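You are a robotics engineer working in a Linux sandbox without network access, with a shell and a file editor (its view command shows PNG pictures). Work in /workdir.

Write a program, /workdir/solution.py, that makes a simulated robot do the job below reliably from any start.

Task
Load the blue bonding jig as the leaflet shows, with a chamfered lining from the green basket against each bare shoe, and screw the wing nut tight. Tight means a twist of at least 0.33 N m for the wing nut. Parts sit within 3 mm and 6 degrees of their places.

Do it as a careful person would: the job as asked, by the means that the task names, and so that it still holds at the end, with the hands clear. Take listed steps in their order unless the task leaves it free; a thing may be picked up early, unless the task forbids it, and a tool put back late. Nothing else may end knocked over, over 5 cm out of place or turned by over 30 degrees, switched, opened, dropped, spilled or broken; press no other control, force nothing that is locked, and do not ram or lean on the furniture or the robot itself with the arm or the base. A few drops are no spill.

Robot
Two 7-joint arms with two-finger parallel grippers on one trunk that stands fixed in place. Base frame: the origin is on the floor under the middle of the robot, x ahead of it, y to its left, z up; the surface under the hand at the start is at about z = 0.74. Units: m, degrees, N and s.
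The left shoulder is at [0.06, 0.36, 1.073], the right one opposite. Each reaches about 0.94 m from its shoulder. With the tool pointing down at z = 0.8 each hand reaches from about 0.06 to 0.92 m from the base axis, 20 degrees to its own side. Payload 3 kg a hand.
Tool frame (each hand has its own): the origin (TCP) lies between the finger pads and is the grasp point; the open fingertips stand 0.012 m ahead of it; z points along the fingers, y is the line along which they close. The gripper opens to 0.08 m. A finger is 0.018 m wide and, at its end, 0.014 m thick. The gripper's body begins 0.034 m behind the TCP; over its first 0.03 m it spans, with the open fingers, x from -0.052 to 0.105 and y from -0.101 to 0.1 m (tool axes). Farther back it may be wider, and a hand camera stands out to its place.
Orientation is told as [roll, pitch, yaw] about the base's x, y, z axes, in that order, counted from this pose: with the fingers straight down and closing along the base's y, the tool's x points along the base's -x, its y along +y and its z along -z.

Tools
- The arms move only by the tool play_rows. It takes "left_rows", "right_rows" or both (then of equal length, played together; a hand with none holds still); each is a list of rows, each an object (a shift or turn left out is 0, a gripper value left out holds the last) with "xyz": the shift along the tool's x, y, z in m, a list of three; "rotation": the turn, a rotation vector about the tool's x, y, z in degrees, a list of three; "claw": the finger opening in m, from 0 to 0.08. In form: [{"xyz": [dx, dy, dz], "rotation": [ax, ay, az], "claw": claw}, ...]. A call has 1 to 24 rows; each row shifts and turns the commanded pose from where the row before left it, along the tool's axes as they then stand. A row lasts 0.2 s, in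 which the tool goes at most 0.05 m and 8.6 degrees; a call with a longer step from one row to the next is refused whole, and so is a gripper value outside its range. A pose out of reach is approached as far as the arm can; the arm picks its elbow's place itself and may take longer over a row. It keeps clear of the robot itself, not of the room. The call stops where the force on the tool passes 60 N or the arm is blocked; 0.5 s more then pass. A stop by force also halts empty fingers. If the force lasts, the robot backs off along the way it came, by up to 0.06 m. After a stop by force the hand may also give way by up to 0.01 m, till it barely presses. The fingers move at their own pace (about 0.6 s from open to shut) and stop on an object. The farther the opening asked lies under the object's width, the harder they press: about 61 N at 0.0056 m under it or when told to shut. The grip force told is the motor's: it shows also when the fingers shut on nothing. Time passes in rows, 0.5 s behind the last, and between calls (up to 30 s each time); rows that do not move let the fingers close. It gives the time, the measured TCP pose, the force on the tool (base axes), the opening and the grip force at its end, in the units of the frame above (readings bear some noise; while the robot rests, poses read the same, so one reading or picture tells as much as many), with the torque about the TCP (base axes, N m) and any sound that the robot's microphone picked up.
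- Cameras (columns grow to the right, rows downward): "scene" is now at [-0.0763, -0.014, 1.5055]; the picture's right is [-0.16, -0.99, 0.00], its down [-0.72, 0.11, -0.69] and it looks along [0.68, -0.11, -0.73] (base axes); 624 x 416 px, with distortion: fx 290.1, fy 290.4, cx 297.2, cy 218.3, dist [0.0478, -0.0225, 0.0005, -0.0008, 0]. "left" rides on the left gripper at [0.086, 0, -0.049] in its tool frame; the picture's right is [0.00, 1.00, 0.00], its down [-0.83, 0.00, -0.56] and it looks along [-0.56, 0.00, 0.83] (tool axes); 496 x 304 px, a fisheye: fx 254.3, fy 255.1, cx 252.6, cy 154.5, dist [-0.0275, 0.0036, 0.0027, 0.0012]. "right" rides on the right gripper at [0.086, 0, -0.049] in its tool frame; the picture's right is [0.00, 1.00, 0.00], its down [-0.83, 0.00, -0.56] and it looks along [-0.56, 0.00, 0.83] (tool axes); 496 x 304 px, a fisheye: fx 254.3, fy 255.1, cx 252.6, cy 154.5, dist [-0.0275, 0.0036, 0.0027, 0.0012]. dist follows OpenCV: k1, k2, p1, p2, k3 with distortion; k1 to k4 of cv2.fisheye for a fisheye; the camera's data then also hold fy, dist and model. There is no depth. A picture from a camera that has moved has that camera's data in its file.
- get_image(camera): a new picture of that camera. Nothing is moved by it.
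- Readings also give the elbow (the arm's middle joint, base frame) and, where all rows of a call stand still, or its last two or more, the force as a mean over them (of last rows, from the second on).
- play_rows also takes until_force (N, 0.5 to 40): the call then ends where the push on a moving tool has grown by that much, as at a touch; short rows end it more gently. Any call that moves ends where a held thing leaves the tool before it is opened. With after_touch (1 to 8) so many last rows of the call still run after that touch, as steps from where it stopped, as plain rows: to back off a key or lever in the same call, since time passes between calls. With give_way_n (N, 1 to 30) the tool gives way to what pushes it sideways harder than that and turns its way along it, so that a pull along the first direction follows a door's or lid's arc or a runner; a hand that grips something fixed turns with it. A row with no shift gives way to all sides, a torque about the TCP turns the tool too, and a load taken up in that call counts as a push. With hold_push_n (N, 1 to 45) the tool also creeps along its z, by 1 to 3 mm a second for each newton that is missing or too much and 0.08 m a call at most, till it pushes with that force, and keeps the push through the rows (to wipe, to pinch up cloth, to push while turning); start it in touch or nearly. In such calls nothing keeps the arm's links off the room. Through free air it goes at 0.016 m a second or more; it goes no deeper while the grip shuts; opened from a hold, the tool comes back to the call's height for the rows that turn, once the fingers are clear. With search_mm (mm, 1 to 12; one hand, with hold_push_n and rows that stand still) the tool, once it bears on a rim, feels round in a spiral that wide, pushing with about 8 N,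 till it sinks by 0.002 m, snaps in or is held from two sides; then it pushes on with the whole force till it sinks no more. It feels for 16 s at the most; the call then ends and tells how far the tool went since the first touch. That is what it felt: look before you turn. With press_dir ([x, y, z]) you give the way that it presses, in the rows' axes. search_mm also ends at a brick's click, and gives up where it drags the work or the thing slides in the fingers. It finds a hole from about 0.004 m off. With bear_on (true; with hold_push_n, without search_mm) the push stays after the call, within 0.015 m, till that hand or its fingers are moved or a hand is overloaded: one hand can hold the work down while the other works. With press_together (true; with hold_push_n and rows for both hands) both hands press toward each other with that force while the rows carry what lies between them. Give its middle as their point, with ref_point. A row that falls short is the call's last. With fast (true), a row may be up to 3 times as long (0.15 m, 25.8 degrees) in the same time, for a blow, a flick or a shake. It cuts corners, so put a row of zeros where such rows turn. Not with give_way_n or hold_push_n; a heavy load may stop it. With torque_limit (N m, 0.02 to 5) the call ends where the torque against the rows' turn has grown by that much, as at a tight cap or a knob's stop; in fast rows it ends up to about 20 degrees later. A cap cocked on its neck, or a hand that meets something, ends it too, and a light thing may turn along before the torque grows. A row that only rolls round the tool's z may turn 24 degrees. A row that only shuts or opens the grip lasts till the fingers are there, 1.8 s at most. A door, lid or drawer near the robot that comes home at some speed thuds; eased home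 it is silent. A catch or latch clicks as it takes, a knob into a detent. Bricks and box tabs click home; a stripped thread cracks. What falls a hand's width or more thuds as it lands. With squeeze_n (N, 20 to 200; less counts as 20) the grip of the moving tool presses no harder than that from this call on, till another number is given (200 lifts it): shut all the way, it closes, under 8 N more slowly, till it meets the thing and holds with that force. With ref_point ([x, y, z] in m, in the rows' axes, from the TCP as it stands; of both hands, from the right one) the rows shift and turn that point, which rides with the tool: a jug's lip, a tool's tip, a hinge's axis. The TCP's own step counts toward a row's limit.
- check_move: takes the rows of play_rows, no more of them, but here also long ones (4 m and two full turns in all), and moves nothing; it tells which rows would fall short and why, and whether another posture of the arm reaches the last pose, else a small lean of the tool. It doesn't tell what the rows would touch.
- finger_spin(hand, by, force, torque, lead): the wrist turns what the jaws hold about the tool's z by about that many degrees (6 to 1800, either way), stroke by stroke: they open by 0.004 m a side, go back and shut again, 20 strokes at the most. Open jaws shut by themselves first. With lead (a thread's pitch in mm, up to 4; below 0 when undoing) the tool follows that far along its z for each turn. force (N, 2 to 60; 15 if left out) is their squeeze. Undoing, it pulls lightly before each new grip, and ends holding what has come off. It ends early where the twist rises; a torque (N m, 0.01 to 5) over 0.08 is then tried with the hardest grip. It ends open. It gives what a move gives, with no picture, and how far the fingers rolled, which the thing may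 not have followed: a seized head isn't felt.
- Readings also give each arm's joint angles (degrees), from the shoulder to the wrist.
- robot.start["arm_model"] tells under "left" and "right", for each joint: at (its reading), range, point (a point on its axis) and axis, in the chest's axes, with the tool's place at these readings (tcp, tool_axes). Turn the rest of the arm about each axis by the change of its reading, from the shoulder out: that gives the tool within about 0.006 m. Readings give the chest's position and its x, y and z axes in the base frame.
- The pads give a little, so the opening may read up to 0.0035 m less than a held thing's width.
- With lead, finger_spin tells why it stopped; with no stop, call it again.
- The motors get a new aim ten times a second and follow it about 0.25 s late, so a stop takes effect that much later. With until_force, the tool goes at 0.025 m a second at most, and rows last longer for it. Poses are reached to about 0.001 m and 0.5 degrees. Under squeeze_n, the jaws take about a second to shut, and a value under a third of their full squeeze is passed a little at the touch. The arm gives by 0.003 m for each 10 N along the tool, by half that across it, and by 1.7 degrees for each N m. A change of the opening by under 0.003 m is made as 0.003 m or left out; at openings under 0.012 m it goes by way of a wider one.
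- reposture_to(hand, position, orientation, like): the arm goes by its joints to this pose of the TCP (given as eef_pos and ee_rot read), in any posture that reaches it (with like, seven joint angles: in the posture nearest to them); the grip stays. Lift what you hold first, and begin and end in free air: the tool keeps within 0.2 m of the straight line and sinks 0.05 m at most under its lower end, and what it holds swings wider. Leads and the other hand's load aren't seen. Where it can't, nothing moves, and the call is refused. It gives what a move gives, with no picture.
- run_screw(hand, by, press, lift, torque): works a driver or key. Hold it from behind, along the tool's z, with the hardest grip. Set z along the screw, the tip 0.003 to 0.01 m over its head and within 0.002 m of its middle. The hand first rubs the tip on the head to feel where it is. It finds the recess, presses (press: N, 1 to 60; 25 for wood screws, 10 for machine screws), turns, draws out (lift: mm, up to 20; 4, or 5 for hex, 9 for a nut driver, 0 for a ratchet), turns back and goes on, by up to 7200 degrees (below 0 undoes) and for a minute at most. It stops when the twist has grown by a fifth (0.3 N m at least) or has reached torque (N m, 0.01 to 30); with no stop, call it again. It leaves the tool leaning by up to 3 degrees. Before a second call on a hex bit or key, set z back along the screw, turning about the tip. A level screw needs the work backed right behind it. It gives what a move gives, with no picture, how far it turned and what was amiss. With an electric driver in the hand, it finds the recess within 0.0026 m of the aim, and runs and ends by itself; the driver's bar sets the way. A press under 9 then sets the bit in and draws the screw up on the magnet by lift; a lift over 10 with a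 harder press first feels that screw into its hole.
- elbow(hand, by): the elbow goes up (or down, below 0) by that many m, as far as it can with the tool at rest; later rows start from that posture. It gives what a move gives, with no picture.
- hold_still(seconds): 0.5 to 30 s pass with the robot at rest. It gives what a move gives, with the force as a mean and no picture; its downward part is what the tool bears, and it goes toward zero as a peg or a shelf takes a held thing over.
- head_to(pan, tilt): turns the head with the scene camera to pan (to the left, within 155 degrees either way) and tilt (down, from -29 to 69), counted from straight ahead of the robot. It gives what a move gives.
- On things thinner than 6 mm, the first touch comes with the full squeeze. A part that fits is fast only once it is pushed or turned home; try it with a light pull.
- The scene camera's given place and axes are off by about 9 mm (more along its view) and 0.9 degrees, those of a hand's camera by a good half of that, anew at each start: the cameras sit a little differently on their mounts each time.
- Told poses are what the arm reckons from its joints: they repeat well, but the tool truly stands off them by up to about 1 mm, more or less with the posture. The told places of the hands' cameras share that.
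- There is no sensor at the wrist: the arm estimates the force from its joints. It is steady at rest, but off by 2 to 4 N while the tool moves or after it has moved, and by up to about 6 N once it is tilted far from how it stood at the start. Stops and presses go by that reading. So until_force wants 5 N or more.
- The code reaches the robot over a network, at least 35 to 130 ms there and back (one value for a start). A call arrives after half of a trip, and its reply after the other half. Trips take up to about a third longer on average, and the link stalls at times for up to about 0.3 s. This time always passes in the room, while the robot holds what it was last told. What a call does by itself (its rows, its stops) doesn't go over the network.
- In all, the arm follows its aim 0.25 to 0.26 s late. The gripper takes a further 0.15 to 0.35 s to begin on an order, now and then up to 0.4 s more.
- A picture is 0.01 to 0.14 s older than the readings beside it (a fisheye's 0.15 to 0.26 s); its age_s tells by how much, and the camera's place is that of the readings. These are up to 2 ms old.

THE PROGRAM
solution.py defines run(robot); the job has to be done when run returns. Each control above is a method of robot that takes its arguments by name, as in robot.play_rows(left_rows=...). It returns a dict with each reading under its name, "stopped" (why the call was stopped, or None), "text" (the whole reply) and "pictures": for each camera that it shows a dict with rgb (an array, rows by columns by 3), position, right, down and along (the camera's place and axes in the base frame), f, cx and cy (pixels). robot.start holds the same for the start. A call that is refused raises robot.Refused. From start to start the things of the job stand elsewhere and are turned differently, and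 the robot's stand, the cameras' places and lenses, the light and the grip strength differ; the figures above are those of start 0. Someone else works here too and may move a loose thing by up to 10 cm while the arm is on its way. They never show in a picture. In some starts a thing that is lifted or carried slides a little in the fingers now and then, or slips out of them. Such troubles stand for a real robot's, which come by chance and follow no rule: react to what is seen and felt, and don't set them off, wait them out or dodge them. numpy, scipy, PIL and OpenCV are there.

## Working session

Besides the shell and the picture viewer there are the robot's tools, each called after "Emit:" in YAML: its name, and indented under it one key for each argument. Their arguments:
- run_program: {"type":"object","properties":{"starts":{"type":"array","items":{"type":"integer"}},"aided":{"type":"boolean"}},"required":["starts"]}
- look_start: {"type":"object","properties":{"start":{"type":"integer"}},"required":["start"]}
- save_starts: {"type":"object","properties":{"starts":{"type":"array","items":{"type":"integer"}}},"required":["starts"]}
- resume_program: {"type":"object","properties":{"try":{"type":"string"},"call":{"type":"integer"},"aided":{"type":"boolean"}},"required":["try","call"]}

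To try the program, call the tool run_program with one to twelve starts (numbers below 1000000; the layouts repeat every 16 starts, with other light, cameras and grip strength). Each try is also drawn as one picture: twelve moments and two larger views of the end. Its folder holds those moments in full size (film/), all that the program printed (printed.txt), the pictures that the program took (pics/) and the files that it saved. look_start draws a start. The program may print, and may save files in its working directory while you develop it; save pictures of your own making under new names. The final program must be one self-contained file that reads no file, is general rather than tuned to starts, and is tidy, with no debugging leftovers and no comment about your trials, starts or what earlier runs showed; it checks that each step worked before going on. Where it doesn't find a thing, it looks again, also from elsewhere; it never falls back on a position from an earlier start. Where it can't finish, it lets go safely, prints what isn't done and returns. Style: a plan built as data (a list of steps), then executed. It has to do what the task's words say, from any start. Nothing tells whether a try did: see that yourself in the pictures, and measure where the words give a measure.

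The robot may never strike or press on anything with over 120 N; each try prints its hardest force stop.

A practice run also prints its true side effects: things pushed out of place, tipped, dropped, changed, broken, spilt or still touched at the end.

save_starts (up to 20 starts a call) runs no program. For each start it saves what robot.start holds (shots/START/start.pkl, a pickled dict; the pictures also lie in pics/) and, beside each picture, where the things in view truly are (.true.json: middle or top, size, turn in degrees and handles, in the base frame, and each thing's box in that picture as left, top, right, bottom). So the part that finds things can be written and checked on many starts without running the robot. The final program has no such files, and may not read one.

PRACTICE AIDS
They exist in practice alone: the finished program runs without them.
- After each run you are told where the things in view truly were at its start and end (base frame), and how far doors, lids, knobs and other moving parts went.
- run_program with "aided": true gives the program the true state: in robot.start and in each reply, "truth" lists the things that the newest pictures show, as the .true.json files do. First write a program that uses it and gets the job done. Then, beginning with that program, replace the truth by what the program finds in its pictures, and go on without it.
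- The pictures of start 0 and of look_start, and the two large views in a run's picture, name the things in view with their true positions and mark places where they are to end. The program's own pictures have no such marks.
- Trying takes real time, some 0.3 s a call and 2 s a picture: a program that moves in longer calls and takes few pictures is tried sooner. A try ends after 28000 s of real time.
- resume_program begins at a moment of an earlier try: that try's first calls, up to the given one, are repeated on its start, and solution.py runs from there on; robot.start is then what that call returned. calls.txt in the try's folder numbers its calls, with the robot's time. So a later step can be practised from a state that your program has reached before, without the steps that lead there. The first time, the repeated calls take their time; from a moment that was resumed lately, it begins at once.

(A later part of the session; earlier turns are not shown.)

```bash
cd /workdir; cat dev/p4_find.py
```

```text
# ---------------------------------------------------------------- finding things

class Map:
    """A square of cells on the table, rows along the base's y and columns along its x."""

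    def __init__(self, centre, half, cell):
        self.cell = cell
        steps = np.arange(-round(half / cell), round(half / cell) + 1) * cell
        self.xy = np.stack(np.meshgrid(centre[0] + steps, centre[1] + steps), -1)

    def picture(self, view, height):
        """The view laid on a level plane, and where it shows that plane."""
        pixels = view.project(np.dstack([self.xy, np.full(self.xy.shape[:2], height)]))
        return view.sample(pixels, method=cv2.INTER_LINEAR), view.shows(pixels)

    def place(self, col_row):
        return self.xy[0, 0] + np.asarray(col_row, float) * self.cell


def tints(rgb, grey):
    """Brightness, yellowness (blue below 0) and redness (green below 0) against a grey, as logarithms."""
    r, g, b = np.moveaxis(np.log((np.maximum(rgb, 0) + 4) / (grey + 4)), -1, 0)
    return np.stack([(r + g + b) / 3, (r + g) / 2 - b, r - g], -1)


def has_hue(tint, hues):
    """Whether the yellowness and the redness lie within one of these pairs of ranges."""
    hue = tint[..., 1:]
    return np.any([np.all((low < hue) & (hue < high), -1) for low, high in map(np.transpose, hues)], 0)


def tinted_map(view, area, height):
    image, shown = area.picture(view, height)
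    image = cv2.GaussianBlur(image, (0, 0), 1.2)
    return tints(image, np.median(image[shown], 0) if shown.any() else 1.0) * shown[..., None]


def find_blue_plate(view, area, height):
    """The pose of the bluest square within a metre of the robot (its heading modulo 90 degrees), or None."""
    light, yellow, red = np.moveaxis(tinted_map(view, area, height), -1, 0)
    blue = np.clip(-yellow - red / 2 - np.abs(red) / 2, -0.1, 0.45).astype(np.float32)
    size = round(1.6 * PLATE * MM / area.cell)
    filled = cv2.blur(blue, (size, size))
    contrast = (filled - cv2.blur(blue, (2 * size, 2 * size))) * (np.linalg.norm(area.xy, axis=2) < 1)
    row, col = np.unravel_index(contrast.argmax(), filled.shape)
    if filled[row, col] < 0.1:
        return None
    mask = cv2.morphologyEx((blue > 0.55 * filled[row, col]).astype(np.uint8), cv2.MORPH_OPEN, np.ones((3, 3)))
    mask[np.linalg.norm(area.xy - area.xy[row, col], axis=2) > 0.13] = 0
    mask = cv2.morphologyEx(mask, cv2.MORPH_CLOSE, np.ones((size // 6, size // 6)))
    outlines = cv2.findContours(mask, cv2.RETR_EXTERNAL, cv2.CHAIN_APPROX_NONE)[0]
    if not outlines:
        return None
    middle, sides, angle = cv2.minAreaRect(max(outlines, key=cv2.contourArea))
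    if not all(0.12 < side * area.cell < 0.18 for side in sides):
        return None
    return shift(*area.place(middle), height) @ turn(z=wrap(angle, 90))


def find_boards(view, area, table, beyond):
    """Clouds of points for the white boards that lean back behind the work."""
    light, yellow, red = np.moveaxis(tinted_map(view, area, table), -1, 0)
    white = ((light > 0.5) & (np.abs(yellow) < 0.25) & (np.abs(red) < 0.17)).astype(np.uint8)
    white = cv2.morphologyEx(white, cv2.MORPH_OPEN, np.ones((7, 7)))
    white = cv2.morphologyEx(white, cv2.MORPH_CLOSE, np.ones((19, 19)))
    foot, clouds = view.pose[:2, 3], []
    for outline in cv2.findContours(white, cv2.RETR_EXTERNAL, cv2.CHAIN_APPROX_SIMPLE)[0]:
        hull = area.place(cv2.approxPolyDP(cv2.convexHull(outline), 3, True)[:, 0]) - foot
        if cv2.contourArea(outline) * area.cell ** 2 < 0.012 or np.linalg.norm(hull, axis=1).min() < beyond:
            continue
        bearings = np.arctan2(hull[:, 1], hull[:, 0])
        front = np.argmax(bearings - np.roll(bearings, -1))
        start, end = hull[front] + foot, hull[(front + 1) % len(hull)] + foot
        length = np.linalg.norm(end - start)
        run = (end - start) / length
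        back = np.array([-run[1], run[0]])
        clouds.append([[*(start + s * run + 0.42 * h * back), table + h]
                       for s in np.arange(-0.08, length + 0.08, 0.012) for h in np.arange(0, 0.28, 0.012)])
    return [np.array(cloud) for cloud in clouds]


def scan(view, area, shape, tint, height, yaws, count):
    """The upright poses at which the shape's outline from above, and its tint against the ground, best fit the view."""
    eye, body = shape.middle + 10 * UP, [(shape, np.eye(4))]
    points, tangents, _ = shape.edges(eye)
    keep = in_sight(points, eye, body) & (np.abs(tangents[:, 2]) < 0.9)
    points, tangents = points[keep], tangents[keep]
    flat = cKDTree(points[:, :2]).query_ball_point(points[:, :2], 0.7 * MM)
    keep = np.array([points[near, 2].max() < z + MM for near, z in zip(flat, points[:, 2])])
    points, tangents = points[keep], tangents[keep]
    across = 2 * MM * np.cross(UP, tangents) / np.linalg.norm(tangents[:, :2], axis=1)[:, None]
    below = lambda p: 1.0 * ~in_sight(p * [1, 1, 0] - MM * UP, eye, body)
    inward = below(points + across) - below(points - across)
    middle = np.r_[eye[:2], 0]
    points = points - middle
    reach = int((np.linalg.norm(points[:, :2], axis=1).max() + 2 * MM) / area.cell) + 2
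    layers = np.round((points[:, 2].max() - points[:, 2]) / (7 * MM))

    def correlate(image, places, weights):
        cols, rows = np.round(places[:, :2] / area.cell).astype(int).T + reach
        kernel = np.zeros((2 * reach + 1, 2 * reach + 1), np.float32)
        np.add.at(kernel, (rows, cols), weights)
        return cv2.filter2D(image.astype(np.float32), -1, kernel, borderType=cv2.BORDER_REPLICATE)

    outline, colour = np.zeros((2, len(yaws)) + area.xy.shape[:2], np.float32)
    for layer in np.unique(layers):
        these = layers == layer
        image, shown = area.picture(view, height + points[these, 2].mean())
        field = edge_field(image, 1.0) * cv2.erode(shown.astype(np.uint8), np.ones((7, 7)))[..., None]
        tinted = tints(image, 100.0) @ tint * shown
        for i, yaw in enumerate(yaws):
            at, side = carry(turn(z=yaw), points[these]), carry(turn(z=yaw), across[these])
            wanted = doubled_normal(carry(turn(z=yaw), tangents[these]))
            outline[i] += sum(correlate(field[..., k], at, wanted[:, k]) for k in (0, 1)) / len(points)
            colour[i] += correlate(tinted, np.r_[at + side, at - side],
                                   np.r_[inward[these], -inward[these]]) / np.abs(inward).sum()
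    scores = outline + np.minimum(colour, 1.0)
    best, found = scores.max(0), []
    for _ in range(count):
        at = np.unravel_index(best.argmax(), best.shape)
        turned = turn(z=yaws[scores[:, at[0], at[1]].argmax()])
        found.append(shift(*area.xy[at], height) @ turned @ shift(*-middle))
        aside = (area.xy - area.xy[at]) @ turned[:2, :2]
        best[np.linalg.norm(aside / np.where(np.ptp(points, axis=0)[:2] < 0.018, 0.009, 0.028), axis=2) < 1] = -9
    return found


class Space:
    """The room over a piece of the table, with the edges of a hue that views show there and no known body explains."""
    CELL, HALF, RISE, BORDER, WAYS = 0.002, 60, 33, 34, polar(1, np.arange(0, 360, 45))

    def __init__(self, views, centre, bodies, hues):
        self.views, self.centre, self.edges = views, centre, []
        side = np.arange(-self.HALF - self.BORDER, self.HALF + self.BORDER + 1)
        z, y, x = np.meshgrid(np.arange(self.RISE + self.BORDER), side, side, indexing="ij")
        self.cells = centre + self.CELL * np.stack([x, y, z], -1)
        known = np.zeros(z.shape, bool)
        at = self.index(np.vstack([carry(pose, shape.points) for shape, pose in bodies]))
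        known[tuple(at[np.all((at >= 0) & (at < z.shape), 1)].T)] = True
        unknown, inner = ~maximum_filter(known, 3), slice(self.BORDER, -self.BORDER)
        borne = (z <= maximum_filter((z * known).max(0), 25) + 8)[:self.RISE:2, inner, inner]
        self.borne = borne[borne.any((1, 2))]       # where a part's lowest point can be without hanging in the air
        for view in views:
            free = view.usable.copy()
            for shape, pose in view.fingers:
                cv2.fillConvexPoly(free, cv2.convexHull(view.project(carry(pose, shape.points)).astype(np.int32)), 0)
            hued = has_hue(tints(cv2.GaussianBlur(view.rgb, (0, 0), 1.0), view.neutral()), hues).astype(np.uint8)
            field = view.edges(2.0) * cv2.dilate(hued, np.ones((9, 9)))[..., None]
            if hues != GREY:
                field = (field + edge_field(np.dstack([20 * hued] * 3).astype(np.float32), 2.0)) / 2
            field *= cv2.erode(free, np.ones((9, 9)))[..., None]
            found = np.stack([view.sample(view.project(layer), field, cv2.INTER_LINEAR) for layer in self.cells])
            self.edges.append([(100 * found @ way * unknown).astype(np.int16) for way in self.WAYS])

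    def index(self, points):
        return np.round((points - self.cells[0, 0, 0]) / self.CELL).astype(int)[:, ::-1]

    def best_places(self, shape, pose, count):
        """Where a shape, turned as at a pose that stands on the origin, fits all the views best: scores and poses."""
        pose, high, wide = shift(*self.centre) @ pose, 2 * len(self.borne), 2 * self.HALF + 1
        scores, tried = np.zeros(self.borne.shape, np.int16), 1
        for view, edges in zip(self.views, self.edges):
            points, wanted = expected_edges(view, shape, pose, [], 100)
            tried += len(points)
            cells = self.index(points) - [0, self.HALF, self.HALF]
            for (z, y, x), way in zip(cells, np.argmax(wanted @ self.WAYS.T, 1)):
                scores += edges[way][z:z + high:2, y:y + wide, x:x + wide]
        scores *= self.borne
        for _ in range(count):
            z, y, x = np.unravel_index(scores.argmax(), scores.shape)
            yield scores.max() / tried, shift(*self.CELL * np.array([x - self.HALF, y - self.HALF, 2 * z])) @ pose
            scores[:, max(y - 6, 0):y + 7, max(x - 6, 0):x + 7] = 0


def colours(view, shape, pose, others):
    """The tints of a thing in a view, and those of the ground close round it, leaving out others of its shape."""
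    eye, cloud = view.pose[:3, 3], carry(pose, shape.cloud)
    floor = cloud[:, 2].min() - MM
    shadow = (eye + (cloud - eye) * ((floor - eye[2]) / (cloud[:, 2:] - eye[2])))[:, :2]
    low, high = shadow.min(0) - 6 * MM, shadow.max(0) + 6 * MM
    points = np.stack(np.meshgrid(*np.linspace(low, high, 45).T, floor), -1).reshape(-1, 3)
    points = points[view.shows(view.project(points)) & in_sight(points, eye, view.fingers)]
    covered = ~in_sight(points, eye, [(shape, pose)])
    free = in_sight(2 * points - eye, eye, [body for body in others if body[0] is shape])
    thing, ground = points[free & covered], points[free & ~covered]
    if min(len(thing), len(ground)) < 10 or len(thing) < 0.4 * covered.sum():
        return np.zeros((2, 3))
    return np.array([np.median(tints(view.sample(view.project(p)), view.neutral()), 0) for p in (thing, ground)])


def refine_in_all(views, shape, pose, others, spread, reaches):
    """Fit one thing in several views; spread is its freedom in the base's axes. Returns its pose and the matches."""
    middle = carry(pose, shape.middle)
    moved = lambda x: about(middle, nudge(x)) @ pose
    x, matches = fit_edges(lambda x: [(view, view.pose, shape, moved(x), [*others, *view.fingers]) for view in views],
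                           spread, reaches)
    return moved(x), matches


def refine(view, shape, pose, others, spread, reaches=(3, 2, 1.5)):
    pose, (match,) = refine_in_all([view], shape, pose, others, spread, reaches)
    return pose, match


def spot_jig(view, guess, others, quarters):
    """The support for the jig's pose as one view has it, and that pose."""
    found = []
    for quarter in quarters:
        poses = [guess @ shift(z=z * MM) @ turn(z=quarter + a) for z in range(-24, 25, 8) for a in (-3, 0, 3)]
        pose = best_shift([view], JIG, poses, grid(24, 24, 0, step=2), others, blur=2.0)[1]
        pose, match = refine(view, JIG, pose, others, [10, 10, 10, 2, 2, 3], (6, 4, 3, 2))
        found.append((match.support(), pose))
    return max(found, key=lambda f: f[0])


def calibrate(views, spotted):
    """From the jig spotted in several views and from the fingers: the camera's mount and the jig's pose."""
    seen = [inv(view.pose) @ pose for view, pose in zip(views, spotted)]

    def solve(anchor):
        gaps = lambda x: np.r_[anchor(nudge(x[:6])), np.ravel([
            as_six(inv(spotted[0] @ nudge(x[6:])) @ view.told @ nudge(x[:6]) @ pose) * [1, 1, 1, 2, 2, 2]
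            for view, pose in zip(views, seen)])]
        x = least_squares(gaps, np.zeros(12), loss="soft_l1", f_scale=0.5).x
        return nudge(x[:6]), spotted[0] @ nudge(x[6:])

    rough = solve(lambda mount: as_six(mount) / [20, 20, 30, 4, 4, 4])[0]
    x = fit_edges(lambda x: [(view, view.told @ rough, FINGER, view.tool @ nudge(x) @ inv(view.tool) @ finger, [])
                             for view in views for _, finger in view.fingers],
                  [1, 1, 2, 0.4, 0.4, 1], (8, 6, 4, 3, 2, 1.5))[0]
    camera = inv(views[0].tool) @ views[0].told
    return solve(lambda mount: as_six(camera @ mount @ inv(camera @ rough) @ nudge(x)) * [4, 4, 4, 1.5, 1.5, 4])
```

```bash
cd /workdir; cat dev/p0_doc.py dev/p5_hand.py dev/p6_kinds.py
```

```text
"""Load the bonding jig: three shoes, the clamp ring, three linings, the spreader cone, the washer and the wing nut.

PLAN lists the steps and Job carries them out. Things are found by laying the edges of solid models on the edges in the
hand cameras' pictures. A part is looked at again before the grip, measured in the fingers, and checked on its seat;
one that has moved or fallen is searched for and taken anew.

Poses and points are in metres in the base frame; dimensions, margins and short ways are in mm; angles in degrees.
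"""


# ---------------------------------------------------------------- the hands

DOWN = turn(y=180)
FINGERTIP, OPEN = 12.0, 80.0
FINGER_BOXES = np.array([[(-9, 0, -4), (9, 14, 12)], [(-10, 6, -13), (10, 21, -4)],
                         [(-10.5, 11, -36), (10.5, 26, -13)]])
BODY_BOXES = MM * np.array([[(-19, -102, -116), (19, 102, -34)], [(-31, -80, -105), (31, 80, -70)],
                            [(-53, -18, -82), (-28, 18, -44)], [(72, -14, -84), (110, 14, -49)],
                            [(25, -6, -98), (80, 6, -68)], [(-50, -50, -280), (50, 90, -105)]])
STRIDE, LOADED_STRIDE, NEAR_STRIDE, CREEP, SWING = 40.0, 25.0, 10.0, 1.7, 8.0
TOUCH, FIRM_TOUCH, GENTLE, HARD = 8.0, 12.0, 20.0, 200.0
UPPER_ARM, FOREARM, FOREARM_CRANK, WRIST_OFFSET, HAND_LENGTH = 0.327, 0.393, 12.0, 0.088, 0.207


class Trouble(Exception):
    """An attempt that has to be given up and made anew."""


class Hopeless(Trouble):
    """A trouble that no new attempt will mend."""


def tool_pose(point, yaw, pitch=0.0, roll=0.0):
    return shift(*point) @ turn(z=yaw) @ turn(y=pitch) @ turn(x=roll) @ DOWN


def raised(pose, by):
    return shift(z=by * MM) @ pose


def at_least(pose, height):
    return shift(z=max(height - pose[2, 3], 0)) @ pose


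def yaw_of(pose):
    """The heading of a tool that points more or less down."""
    return np.degrees(np.arctan2(-pose[1, 0] - pose[0, 1], pose[1, 1] - pose[0, 0]))


def yaw_and_tilt(pose):
    """A tool's orientation as a heading and a tilt (rotation vector) from pointing down at that heading."""
    return yaw_of(pose), as_six(turn(z=-yaw_of(pose)) @ pose @ DOWN)[3:]


def hand_boxes(opening, narrowest=None):
    """Boxes (tool frame) round the hand, with the room that its fingers sweep between two openings."""
    finger = FINGER_BOXES + np.array([[0, opening if narrowest is None else narrowest, 0], [0, opening, 0]]) / 2
    return np.concatenate([finger * MM, np.sort(finger * [MM, -MM, MM], 1), BODY_BOXES])


def lowest(pose, boxes):
    """The height of the boxes' lowest corner."""
    return pose[2, 3] + (boxes * pose[2, :3]).min(1).sum(1).min()


def gap(pose, boxes, points):
    """The least distance (mm, 40 at most) from the points to the boxes."""
    points = carry(inv(pose), points)
    points = points[np.all((points > boxes.min((0, 1)) - 0.04) & (points < boxes.max((0, 1)) + 0.04), 1)]
    beyond = np.maximum(np.maximum(boxes[:, :1] - points, points - boxes[:, 1:]), 0)
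    return np.sqrt(np.einsum("bpk,bpk->bp", beyond, beyond).min(initial=0.04 ** 2)) / MM


def crowding(pose, boxes, clouds):
    """How close the boxes come to the clouds (points, margin); infinite inside a margin."""
    cost = 0.0
    for points, margin in clouds:
        spare = gap(pose, boxes, points) / margin - 1
        if spare < 0:
            return np.inf
        cost += 2 * np.exp(-1.5 * spare)
    return cost


def cheapest(options, extra):
    """Of the options (cost, item) the one that costs least together with extra(item); (inf, None) if none does."""
    best = np.inf, None
    for cost, item in sorted(options, key=lambda option: option[0]):
        if cost >= best[0]:
            break
        cost += extra(item)
        if cost < best[0]:
            best = cost, item
    return best


class Hand:
    """One arm: its readings, the pose it was last told to take (aim), its camera and its moves."""

    def __init__(self, robot, side):
        self.robot, self.side, self.sign = robot, side, 1 if side == "left" else -1
        start = robot.start
        self.shoulder = np.add(start["chest position"], start["arm_model"][side]["point"][1])
        self.ranges = np.array(start["arm_model"][side]["range"])
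        self.read(start)
        self.aim = self.pose
        self.camera = inv(self.pose) @ View(start["pictures"][side]).told
        self.mount, self.calibrated, self.calibrations = np.eye(4), False, 0
        self.park = tool_pose((0.30, 0.66 * self.sign, 1.08), 50 * self.sign)
        self.home, self.home_joints = tool_pose((0.5, 0.33 * self.sign, 1.1), 0), self.joints

    def read(self, reply):
        roll, pitch, yaw = reply[self.side + "_ee_rot"]
        self.pose = tool_pose(reply[self.side + "_eef_pos"], yaw, pitch, roll)
        self.opening = reply[self.side + "_grip_width"] / MM
        self.joints = list(reply[self.side + "_joint angles"])
        self.force = np.array(reply[self.side + "_ft_force"]); self.moment = np.array(reply[self.side + "_moment"])  # print("DBG

    def posture(self, pose):
        """The distance from the shoulder to the wrist, and the angle by which the hand bends down from the forearm."""
        axis = pose[:3, 2]
        flange = pose[:3, 3] - HAND_LENGTH * axis - self.shoulder
        stretch = np.hypot(flange @ axis, np.linalg.norm(flange - (flange @ axis) * axis) - WRIST_OFFSET)
        away = np.linalg.norm(flange[:2])
        outward = np.arctan2(axis[:2] @ flange[:2] / away, -axis[2])
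        to_wrist = np.arctan2(away - WRIST_OFFSET * np.cos(outward), WRIST_OFFSET * np.sin(outward) - flange[2])
        at_wrist = np.arccos(min((FOREARM ** 2 - UPPER_ARM ** 2 + stretch ** 2) / (2 * FOREARM * stretch), 1))
        return stretch, np.degrees(to_wrist - at_wrist - outward) - FOREARM_CRANK

    def bearing(self, point):
        return np.degrees(np.arctan2(point[1] - self.shoulder[1], point[0] - self.shoulder[0]))

    def twist(self, pose):
        """The tool's heading against the arm's, counted from the middle of the wrist's range."""
        return wrap(yaw_of(pose) - self.bearing(pose[:3, 3] - HAND_LENGTH * pose[:3, 2]) + 55 * self.sign)

    def strain(self, pose, slack=0.0):
        """How awkward a pose is for this arm; infinite out of its reach or far from pointing down."""
        if pose[2, 2] > -0.55 + 0.01 * slack:
            return np.inf
        stretch, bend = self.posture(pose)
        twist, across = abs(self.twist(pose)), -self.sign * self.bearing(pose[:3, 3])
        if max(225 - stretch / MM, stretch / MM - 708, twist - 170, 2 * (across - 60), -24 - bend) > slack:
            return np.inf
        return (50 * max(stretch - 0.66, 0.28 - stretch, 0) + 0.15 * max(twist - 145, 0) + 0.004 * twist
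                + 0.1 * max(across - 45, 0) + 0.12 * max(10 - bend, 0))

    def wound_up(self):
        """Whether the arm has left its usual posture or has a joint at its end."""
        shoulder = self.joints[0] + self.sign * self.bearing(self.pose[:3, 3])
        return (max(abs(shoulder) - 20, abs(self.joints[2]), abs(self.joints[4]) - 15) > 80
                or np.abs(self.ranges.T - self.joints).min() < 1.5)

    def reposture(self):
        self.read(self.robot.reposture_to(hand=self.side, position=self.home[:3, 3].tolist(), orientation=[0, 0, 0],
                                          like=self.home_joints))
        self.aim = self.pose

    def path(self, start, goal, stride):
        """The poses, one a row, from start to goal; the heading goes round the way that the wrist allows."""
        (yaw, tilt), (end_yaw, end_tilt) = yaw_and_tilt(start), yaw_and_tilt(goal)
        swing, way = wrap(end_yaw - yaw), goal[:3, 3] - start[:3, 3]
        if abs(swing) > 10 or np.linalg.norm(way[:2]) > 0.05:
            free = self.twist(goal) - self.twist(start) + self.bearing(goal[:3, 3]) - self.bearing(start[:3, 3])
            swing += 360 * round((free - swing) / 360)
        turning = abs(swing) + np.linalg.norm(end_tilt - tilt)
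        count = int(max(np.linalg.norm(way) / (stride * MM), turning / SWING)) + 1
        return [shift(*(start[:3, 3] + part * way)) @ turn(z=yaw + part * swing)
                @ turn(*(tilt + part * (end_tilt - tilt))) @ DOWN for part in np.arange(1, count + 1) / count]

    def play(self, poses, opening=None, **options):
        """Play the poses as rows, with one opening or one for each; returns why they were stopped, or None."""
        steps = list(zip(poses, np.broadcast_to(opening, len(poses))))
        for first in range(0, len(steps), 24):
            rows = []
            for pose, claw in steps[first:first + 24]:
                step, self.aim = as_six(inv(self.aim) @ pose), pose
                rows.append({"xyz": (step[:3] * MM).tolist(), "rotation": step[3:].tolist()})
                if claw is not None:
                    rows[-1]["claw"] = float(np.clip(claw, 0, OPEN) * MM)
            reply = self.robot.play_rows(**{self.side + "_rows": rows}, **options)
            self.read(reply)
            if reply["stopped"]:
                self.aim = self.pose
                return reply["stopped"]
        off = as_six(inv(self.aim) @ self.pose)
        if np.linalg.norm(off[:3]) > 8 or np.linalg.norm(off[3:]) > 4:
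            self.aim = self.pose
            return "the arm fell short"
        return None

    def move(self, *goals, stride=STRIDE, opening=None):
        """Go through free air by straight lines, coming to rest at each goal; the aim is kept from drifting off."""
        poses = [self.aim]
        for goal in goals:
            if np.abs(as_six(inv(poses[-1]) @ goal)).max() > 0.05:
                poses += self.path(poses[-1], goal, stride) + [goal]
        stopped = self.play(poses[1:] or poses, opening)
        if stopped:
            raise Trouble(f"the {self.side} arm was held up: {stopped}")
        if len(poses) > 5:
            self.aim = self.aim @ nudge(0.6 * as_six(inv(self.aim) @ self.pose))

    def trim(self, goal, within=0.35):
        """Go to a goal close by, and take up what the arm's dead band leaves."""
        for gain in (1.0, 0.8, 0.8):
            off = as_six(inv(self.pose) @ goal)
            if np.hypot(*off[:2]) < within and abs(off[2]) < 2 * within and np.abs(off[3:]).max() < 1.2 * within:
                return
            self.move(self.aim @ nudge(gain * off), stride=NEAR_STRIDE)

    def lower(self, by, until=TOUCH):
        """Creep straight down; returns how much of the way (mm) is left where something was touched."""
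        start, end = self.aim, self.pose[2, 3] - by * MM
        stopped = self.play(self.path(start, raised(start, -by), CREEP), until_force=until)
        if stopped and "row's line" in stopped:
            self.aim = raised(start, (self.pose[2, 3] - start[2, 3]) / MM)
        return (self.pose[2, 3] - end) / MM if stopped else 0.0

    def roll(self, by, step=23.0, lead=0.0, **options):
        """Turn clockwise about the fingers' axis, advancing by lead (mm) for each full turn."""
        angles = np.linspace(0, by, int(abs(by) / step) + 2)[1:]
        return self.play([self.aim @ shift(z=lead * MM * a / 360) @ turn(z=a) for a in angles], **options)

    def grip(self, opening, squeeze=HARD):
        self.play([self.aim], opening, squeeze_n=squeeze)

    def look(self):
        view = View(self.robot.get_image(camera=self.side)["pictures"][self.side], self.mount)
        view.tool = view.told @ inv(self.camera)
        view.fingers = [(FINGER, view.tool @ turn(z=side) @ shift(y=self.opening * MM / 2)) for side in (0, 180)]
        return view

    def looking_at(self, target, distance, yaw, pitch):
        """The tool's pose with the target straight before its camera."""
        pose = tool_pose((0, 0, 0), yaw, pitch)
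        return shift(*(target - carry(pose @ self.camera @ self.mount, (0, 0, distance)))) @ pose


# ---------------------------------------------------------------- the parts and the plan

def slacks(leans=(0,), twists=(0,), offsets=(0,)):
    """Ways for a hand to stand off its grip, which the part takes up as the fingers shut: their costs and motions."""
    both_ways = lambda values: sorted({sign * value for value in values for sign in (1, -1)})
    errors = np.array([(0, y, 0, a, 0, c) for a, c, y in itertools.product(*map(both_ways, (leans, twists, offsets)))])
    return 0.12 * np.abs(errors).sum(1), np.array([about(FINGERTIP * MM * UP, nudge(error)) for error in errors])


EXACT = slacks()


@dataclass(eq=False)
class Grip:
    """A hold on a part (mm)."""
    pose: np.ndarray                # the tool's pose in the part's frame
    width: float                    # the opening with the part between the pads
    opening: float                  # the opening before the grip
    cost: float
    slack: tuple

    @property
    def loose(self):
        return min(max(self.width + 7, 14), OPEN)

    def holds(self, opening):
        return max(self.width - 4, 0.8) < opening < self.width + 3


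def from_above(place, yaws, width, opening, cost=0.0, pitches=(0, 8, -8, 16, -16, 24, 32), slack=EXACT):
    """Grips on an upright part, with the fingertips' lowest corner near a place."""
    tips = lambda pitch: (place + 6 * abs(np.sin(np.radians(pitch))) * UP) * MM
    return [Grip(tool_pose(tips(pitch), yaw, pitch) @ shift(z=-FINGERTIP * MM), width, opening,
                 cost + 0.1 * abs(pitch), slack) for yaw in yaws for pitch in pitches]


def all_round(place, rotation, depth, width, opening, cost, slack=EXACT, asides=(0,)):
    """Grips from all sides of a line (the y axis after a rotation), with the fingertips reaching past it by depth."""
    frame = nudge([*place, *rotation])
    return [Grip(frame @ turn(z=yaw) @ turn(y=pitch) @ shift(aside * MM, 0, (depth - FINGERTIP) * MM),
                 width, opening, cost + abs(aside) / 4, slack)
            for yaw in (0, 180) for aside in asides for pitch in np.arange(0, 360, 7.5)]


@dataclass(eq=False)
class Kind:
    """A sort of part: how it looks, how it is gripped and how it is let go (mm, degrees)."""
    name: str
    shape: Shape
    period: int                     # it looks the same after this turn; 0 if it is round
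    hues: list                      # the ranges of yellowness and redness of each of its colours
    tint: tuple                     # weights of the tints in which it stands out from the ground
    grips: tuple = ()               # holds with which it can be put on the jig
    other_grips: tuple = ()         # holds with which it can only be moved to a better place
    squeeze: float = HARD           # the force (N) of these holds; a hard one can shoot a light part away
    entry: float = 0.0              # the height over its seat at which it can first touch the jig
    fall: float = 0.0               # the greatest height over its seat at which it may be let go
    floors: tuple = (0,)            # the heights over the table at which it is looked for
    lookalikes: tuple = ()          # changes of its pose after which it looks nearly the same
    perches: tuple = ()             # the turns with which it can be caught over its seat
    rests: tuple = ()               # the tilts at which it can lie after a fall, other than upright
    tilts: tuple = ()               # the tilts at which it is set down to right it, the better ones first

    def __post_init__(self):
        self.spins = np.array([turn(z=angle) for angle in range(0, 360, self.period or 15)])

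    def spun(self, pose):
        """The poses at which it looks just as at this one."""
        return pose @ self.spins

    def headings(self, tilt, step):
        """A tilt, turned in steps about the vertical as far as that makes it look different."""
        return [turn(z=yaw) @ tilt for yaw in range(0, (self.period or 1) if abs(tilt[2, 2]) > 0.99 else 360, step)]

    def lying(self, turned):
        """Its pose after a turn, with its middle over the origin and its lowest point on the ground."""
        return shift(*-carry(turned, self.shape.middle)[:2], -carry(turned, self.shape.points)[:, 2].min()) @ turned


@dataclass(eq=False)
class Part:
    kind: Kind
    pose: np.ndarray
    quality: float = 0.0
    tumbled: bool = False           # its height and tilt are not known from the floor that it stands on

    @property
    def middle(self):
        return carry(self.pose, self.kind.shape.middle)

    @property
    def body(self):
        return self.kind.shape, self.pose

    @property
    def cloud(self):
        return carry(self.pose, self.kind.shape.cloud)

    @property
    def freedom(self):
        """How far a fit may be expected to shift and turn it (base axes)."""
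        spin = 4 if self.kind.period else 0.01
        return np.array([3, 3, 3, 4, 4, 4] if self.tumbled else [3, 3, 0.4, 0.01, 0.01, spin])

    def overlap(self, other):
        """The share of this part that, seen from above, lies on the other."""
        return np.mean(cKDTree(other.cloud[:, :2]).query(self.cloud[:, :2])[0] < 2 * MM)


GREY, BRASS = [((-0.2, 0.25), (-0.14, 0.17))], [((0.33, 1.9), (-0.03, 0.42))]
ORANGE, DARK_RED = [((0.18, 1.05), (0.04, 0.46))], [((0.04, 0.3), (0.14, 0.5))]
LEANS, BASKET_FLOOR = (0, 5, 10, 14, 18, 23), 3.0
BY_THE_HUB, = from_above((0, 0, 3), [0], 20.3, 36, pitches=[0])
BY_THE_WINGS, = from_above((0, 0, 7), [90], 48.6, 62, 1, pitches=[0])


def shoes():
    low, high = (from_above((30.3, 0, z), (0, 180), 76, OPEN, cost) for z, cost in ((10.5, 0), (14.5, 1.5)))
    by_the_ends = [grip for depth in (6, 3, 0)
                   for grip in all_round((30.3, 0, 9.75), (0, 0, 0), depth, 76, OPEN, 4 - depth / 3)]
    by_the_faces = all_round((37.3, 0, 9.75), (90, 0, 0), 3, 19.5, 36, 2, slacks((0, 12)))
    across = [grip for angle in (0, 25, -25) for depth in (1, -4)
              for grip in all_round((*polar(37, angle), 9.75), (0, 0, angle + 90), depth, 23.4, 38, 3 - depth / 2,
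                                    slacks((0, 12)))[::2]]
    return Kind("shoe", SHOE, 360, GREY, (0.2, 0, 0), low + high, by_the_ends + by_the_faces + across,
                entry=16.1, fall=9.5, lookalikes=[shift(z=SHOE_HEIGHT * MM) @ turn(x=180)],
                rests=[turn(y=90), turn(y=-90)],
                tilts=[turn(y=a) for a in (30, -30, 37.5, -37.5, 90, -90, 105, -105, 180)])


def by_the_wall(places, leans):
    """Grips on a lining's wall at these angles along it; those with its longer end before the camera cost less."""
    return [grip for angle in places for yaw in (90, -90)
            for z, opening, cost in ((11, 22, 0), (11.5, 12.5, 1.5), (14.5, 10, 4))
            for grip in from_above((*polar(51.7, angle), z), [angle + yaw], 4.5, opening,
                                   cost + abs(angle) * (0.06 if angle * yaw > 0 else 0.14),
                                   (0, 6, 12, 18, -6, -12, 24), slacks(leans))]


def linings():
    ends, edgewise = (12, -12, 22, -22), (90, 0, 0)
    loosely_by_the_wall = from_above((51.7, 0, 11), (90, -90), 4.5, 70, 8, (6, 15, 24),
                                     slacks((0, 10, 18), (0, 20, 35), (0, 12, 22)))
    by_the_edges = all_round((51, 0, 9.6), edgewise, 4, 19.2, 32, 3, slacks(LEANS[:3]))
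    loosely_by_the_edges = all_round((51, 0, 9.6), edgewise, 4, 19.2, OPEN, 8,
                                     slacks((0, 10, 16, 22), (0, 20, 35, 48), (0, 10, 18, 26)))
    squarely, askew = (32, 4, slacks(LEANS[:4])), (50, 8, slacks((0, 10, 16), (20, 35)))
    near_an_end = [grip for angle in (20, -20) for manner in (squarely, askew)
                   for grip in all_round((*polar(51, angle), 9.6), edgewise, 2, 19.2, *manner)]
    by_the_ends = [grip for depth in (6, 3)
                   for grip in all_round((43, 0, 9.6), (0, 0, 0), depth, 58.8, 68, 5 - depth / 3, slacks(LEANS[:3]))]
    return Kind("lining", LINING, 360, ORANGE + DARK_RED, (0, 0.6, 1.4),
                by_the_wall([0], LEANS) + by_the_wall(ends, LEANS[:2]),
                by_the_wall(ends, LEANS[2:]) + loosely_by_the_wall + by_the_edges + loosely_by_the_edges + near_an_end
                + by_the_ends, GENTLE, entry=19.5, fall=11.5, floors=(BASKET_FLOOR,),
                lookalikes=[turn(z=along_arc) for along_arc in range(-18, 19) if abs(along_arc) > 1],
                perches=[turn(z=side * along_arc) @ turn(x=side * slope) for side in (1, -1)
                         for along_arc, slope in ((3, 4.5), (5, 7.5), (9, 7.5))],
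                rests=[turn(y=90), turn(y=-90)],
                tilts=[turn(y=a) for a in (-15, 15, -22.5, 90)]
                + [turn(y=90) @ turn(z=a) for a in (75, -75, 90, -90, 97.5, -97.5, 180)])


def cones():
    leaning = from_above((0, 0, 18.5), [0], 29.5, 44, 1, slack=slacks([10]))
    by_the_flange = all_round((0, 0, 14.5), (0, 0, 0), 4, 57.4, 70, 2)
    return Kind("spreader cone", CONE, 0, GREY, (0, 0, 0), from_above((0, 0, 18.5), [0], 29.5, 44),
                leaning + by_the_flange, entry=44.2, fall=20, rests=[turn(y=180)],
                tilts=[turn(y=a) for a in (30, 60, 82.5, 90, 95, 180)])


def washers():
    on_its_rest, on_the_table = from_above((0, 0, -4), [0], 29, 44), from_above((0, 0, 2.1), [0], 29, 44, 4)
    by_the_tips = [grip for z in (2.1, 2.8, 3.5, 4.2)
                   for grip in from_above((0, 0, z), [0], 29, 36, 3 * z, slack=slacks(LEANS[:3]))]
    return Kind("washer", WASHER, 0, GREY, (-0.2, -0.3, 0), on_its_rest + on_the_table, by_the_tips, GENTLE,
                entry=18.2, fall=9, floors=(12, 0))


def nuts():
    by_the_hub, by_a_wing = from_above((0, 0, 3), [0], 20.3, 36), from_above((19, 0, 15), (0, 180), 3.8, 18, 4)
    by_the_wings = [grip for depth, cost in ((6, 2), (3.5, 5))
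                    for grip in all_round((0, 0, 13), (0, 0, 90), depth, 48.6, 59, cost, slacks(LEANS[:2]), (0, 4, -4))]
    by_the_faces = all_round((0, 0, 5.15), (90, 0, 0), -2, 10.3, 20, 6)
    return Kind("wing nut", NUT, 180, BRASS, (0, 1.2, 0), [BY_THE_HUB, BY_THE_WINGS],
                by_the_hub + by_a_wing + by_the_wings + by_the_faces, GENTLE, entry=14.2, fall=8,
                rests=[turn(y=a) @ turn(z=b) for a, b in ((125, 90), (90, 70), (90, 110))],
                tilts=[turn(y=a) @ turn(z=90) for a in (15, 30, 38, 42, 46, 125, 110)])


SHOES, LININGS, CONES, WASHERS, NUTS = shoes(), linings(), cones(), washers(), nuts()
RINGS = Kind("clamp ring", RING, 0, GREY, (-0.4, 0, 0), from_above((0, 57.6, 4.5), (0, 180), 6.3, 24),
             entry=19.5, fall=18.5)
BASKETS = Kind("basket", BASKET, 180, [((-9, 9), (-9, 9))], (0, 0, 0))

CONE_SEAT, WASHER_SEAT, NUT_SEAT, THREAD_LENGTH, PITCH = 7.0, 33.3, 37.0, 10.0, 1.5
JAMMED, TIGHT = 0.5, 1.25           # N m as the arm reads it, which may be some 0.5 N m off
ROUND_THE_JIG = [turn(z=station) for station in STATIONS]
ON_THE_WASHER = [shift(z=NUT_SEAT * MM) @ turn(z=angle) for angle in range(0, 180, 15)]

PLAN = [
    ("find the jig", "get_bearings"),
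    ("find the parts", "take_stock"),
    ("put the first shoe on its pins", "load", SHOES, ROUND_THE_JIG),
    ("put the second shoe on its pins", "load", SHOES, ROUND_THE_JIG),
    ("put the third shoe on its pins", "load", SHOES, ROUND_THE_JIG),
    ("lay the clamp ring round the shoes", "load", RINGS, [shift()]),
    ("stand the first lining between a shoe and the ring", "load", LININGS, ROUND_THE_JIG),
    ("stand the second lining between a shoe and the ring", "load", LININGS, ROUND_THE_JIG),
    ("stand the third lining between a shoe and the ring", "load", LININGS, ROUND_THE_JIG),
    ("put the spreader cone on the stud", "load", CONES, [shift(z=CONE_SEAT * MM)]),
    ("put the washer on the cone", "load", WASHERS, [shift(z=WASHER_SEAT * MM)]),
    ("start the wing nut on its thread", "start_thread", NUTS, ON_THE_WASHER),
    ("screw the wing nut tight", "tighten"),
]
```

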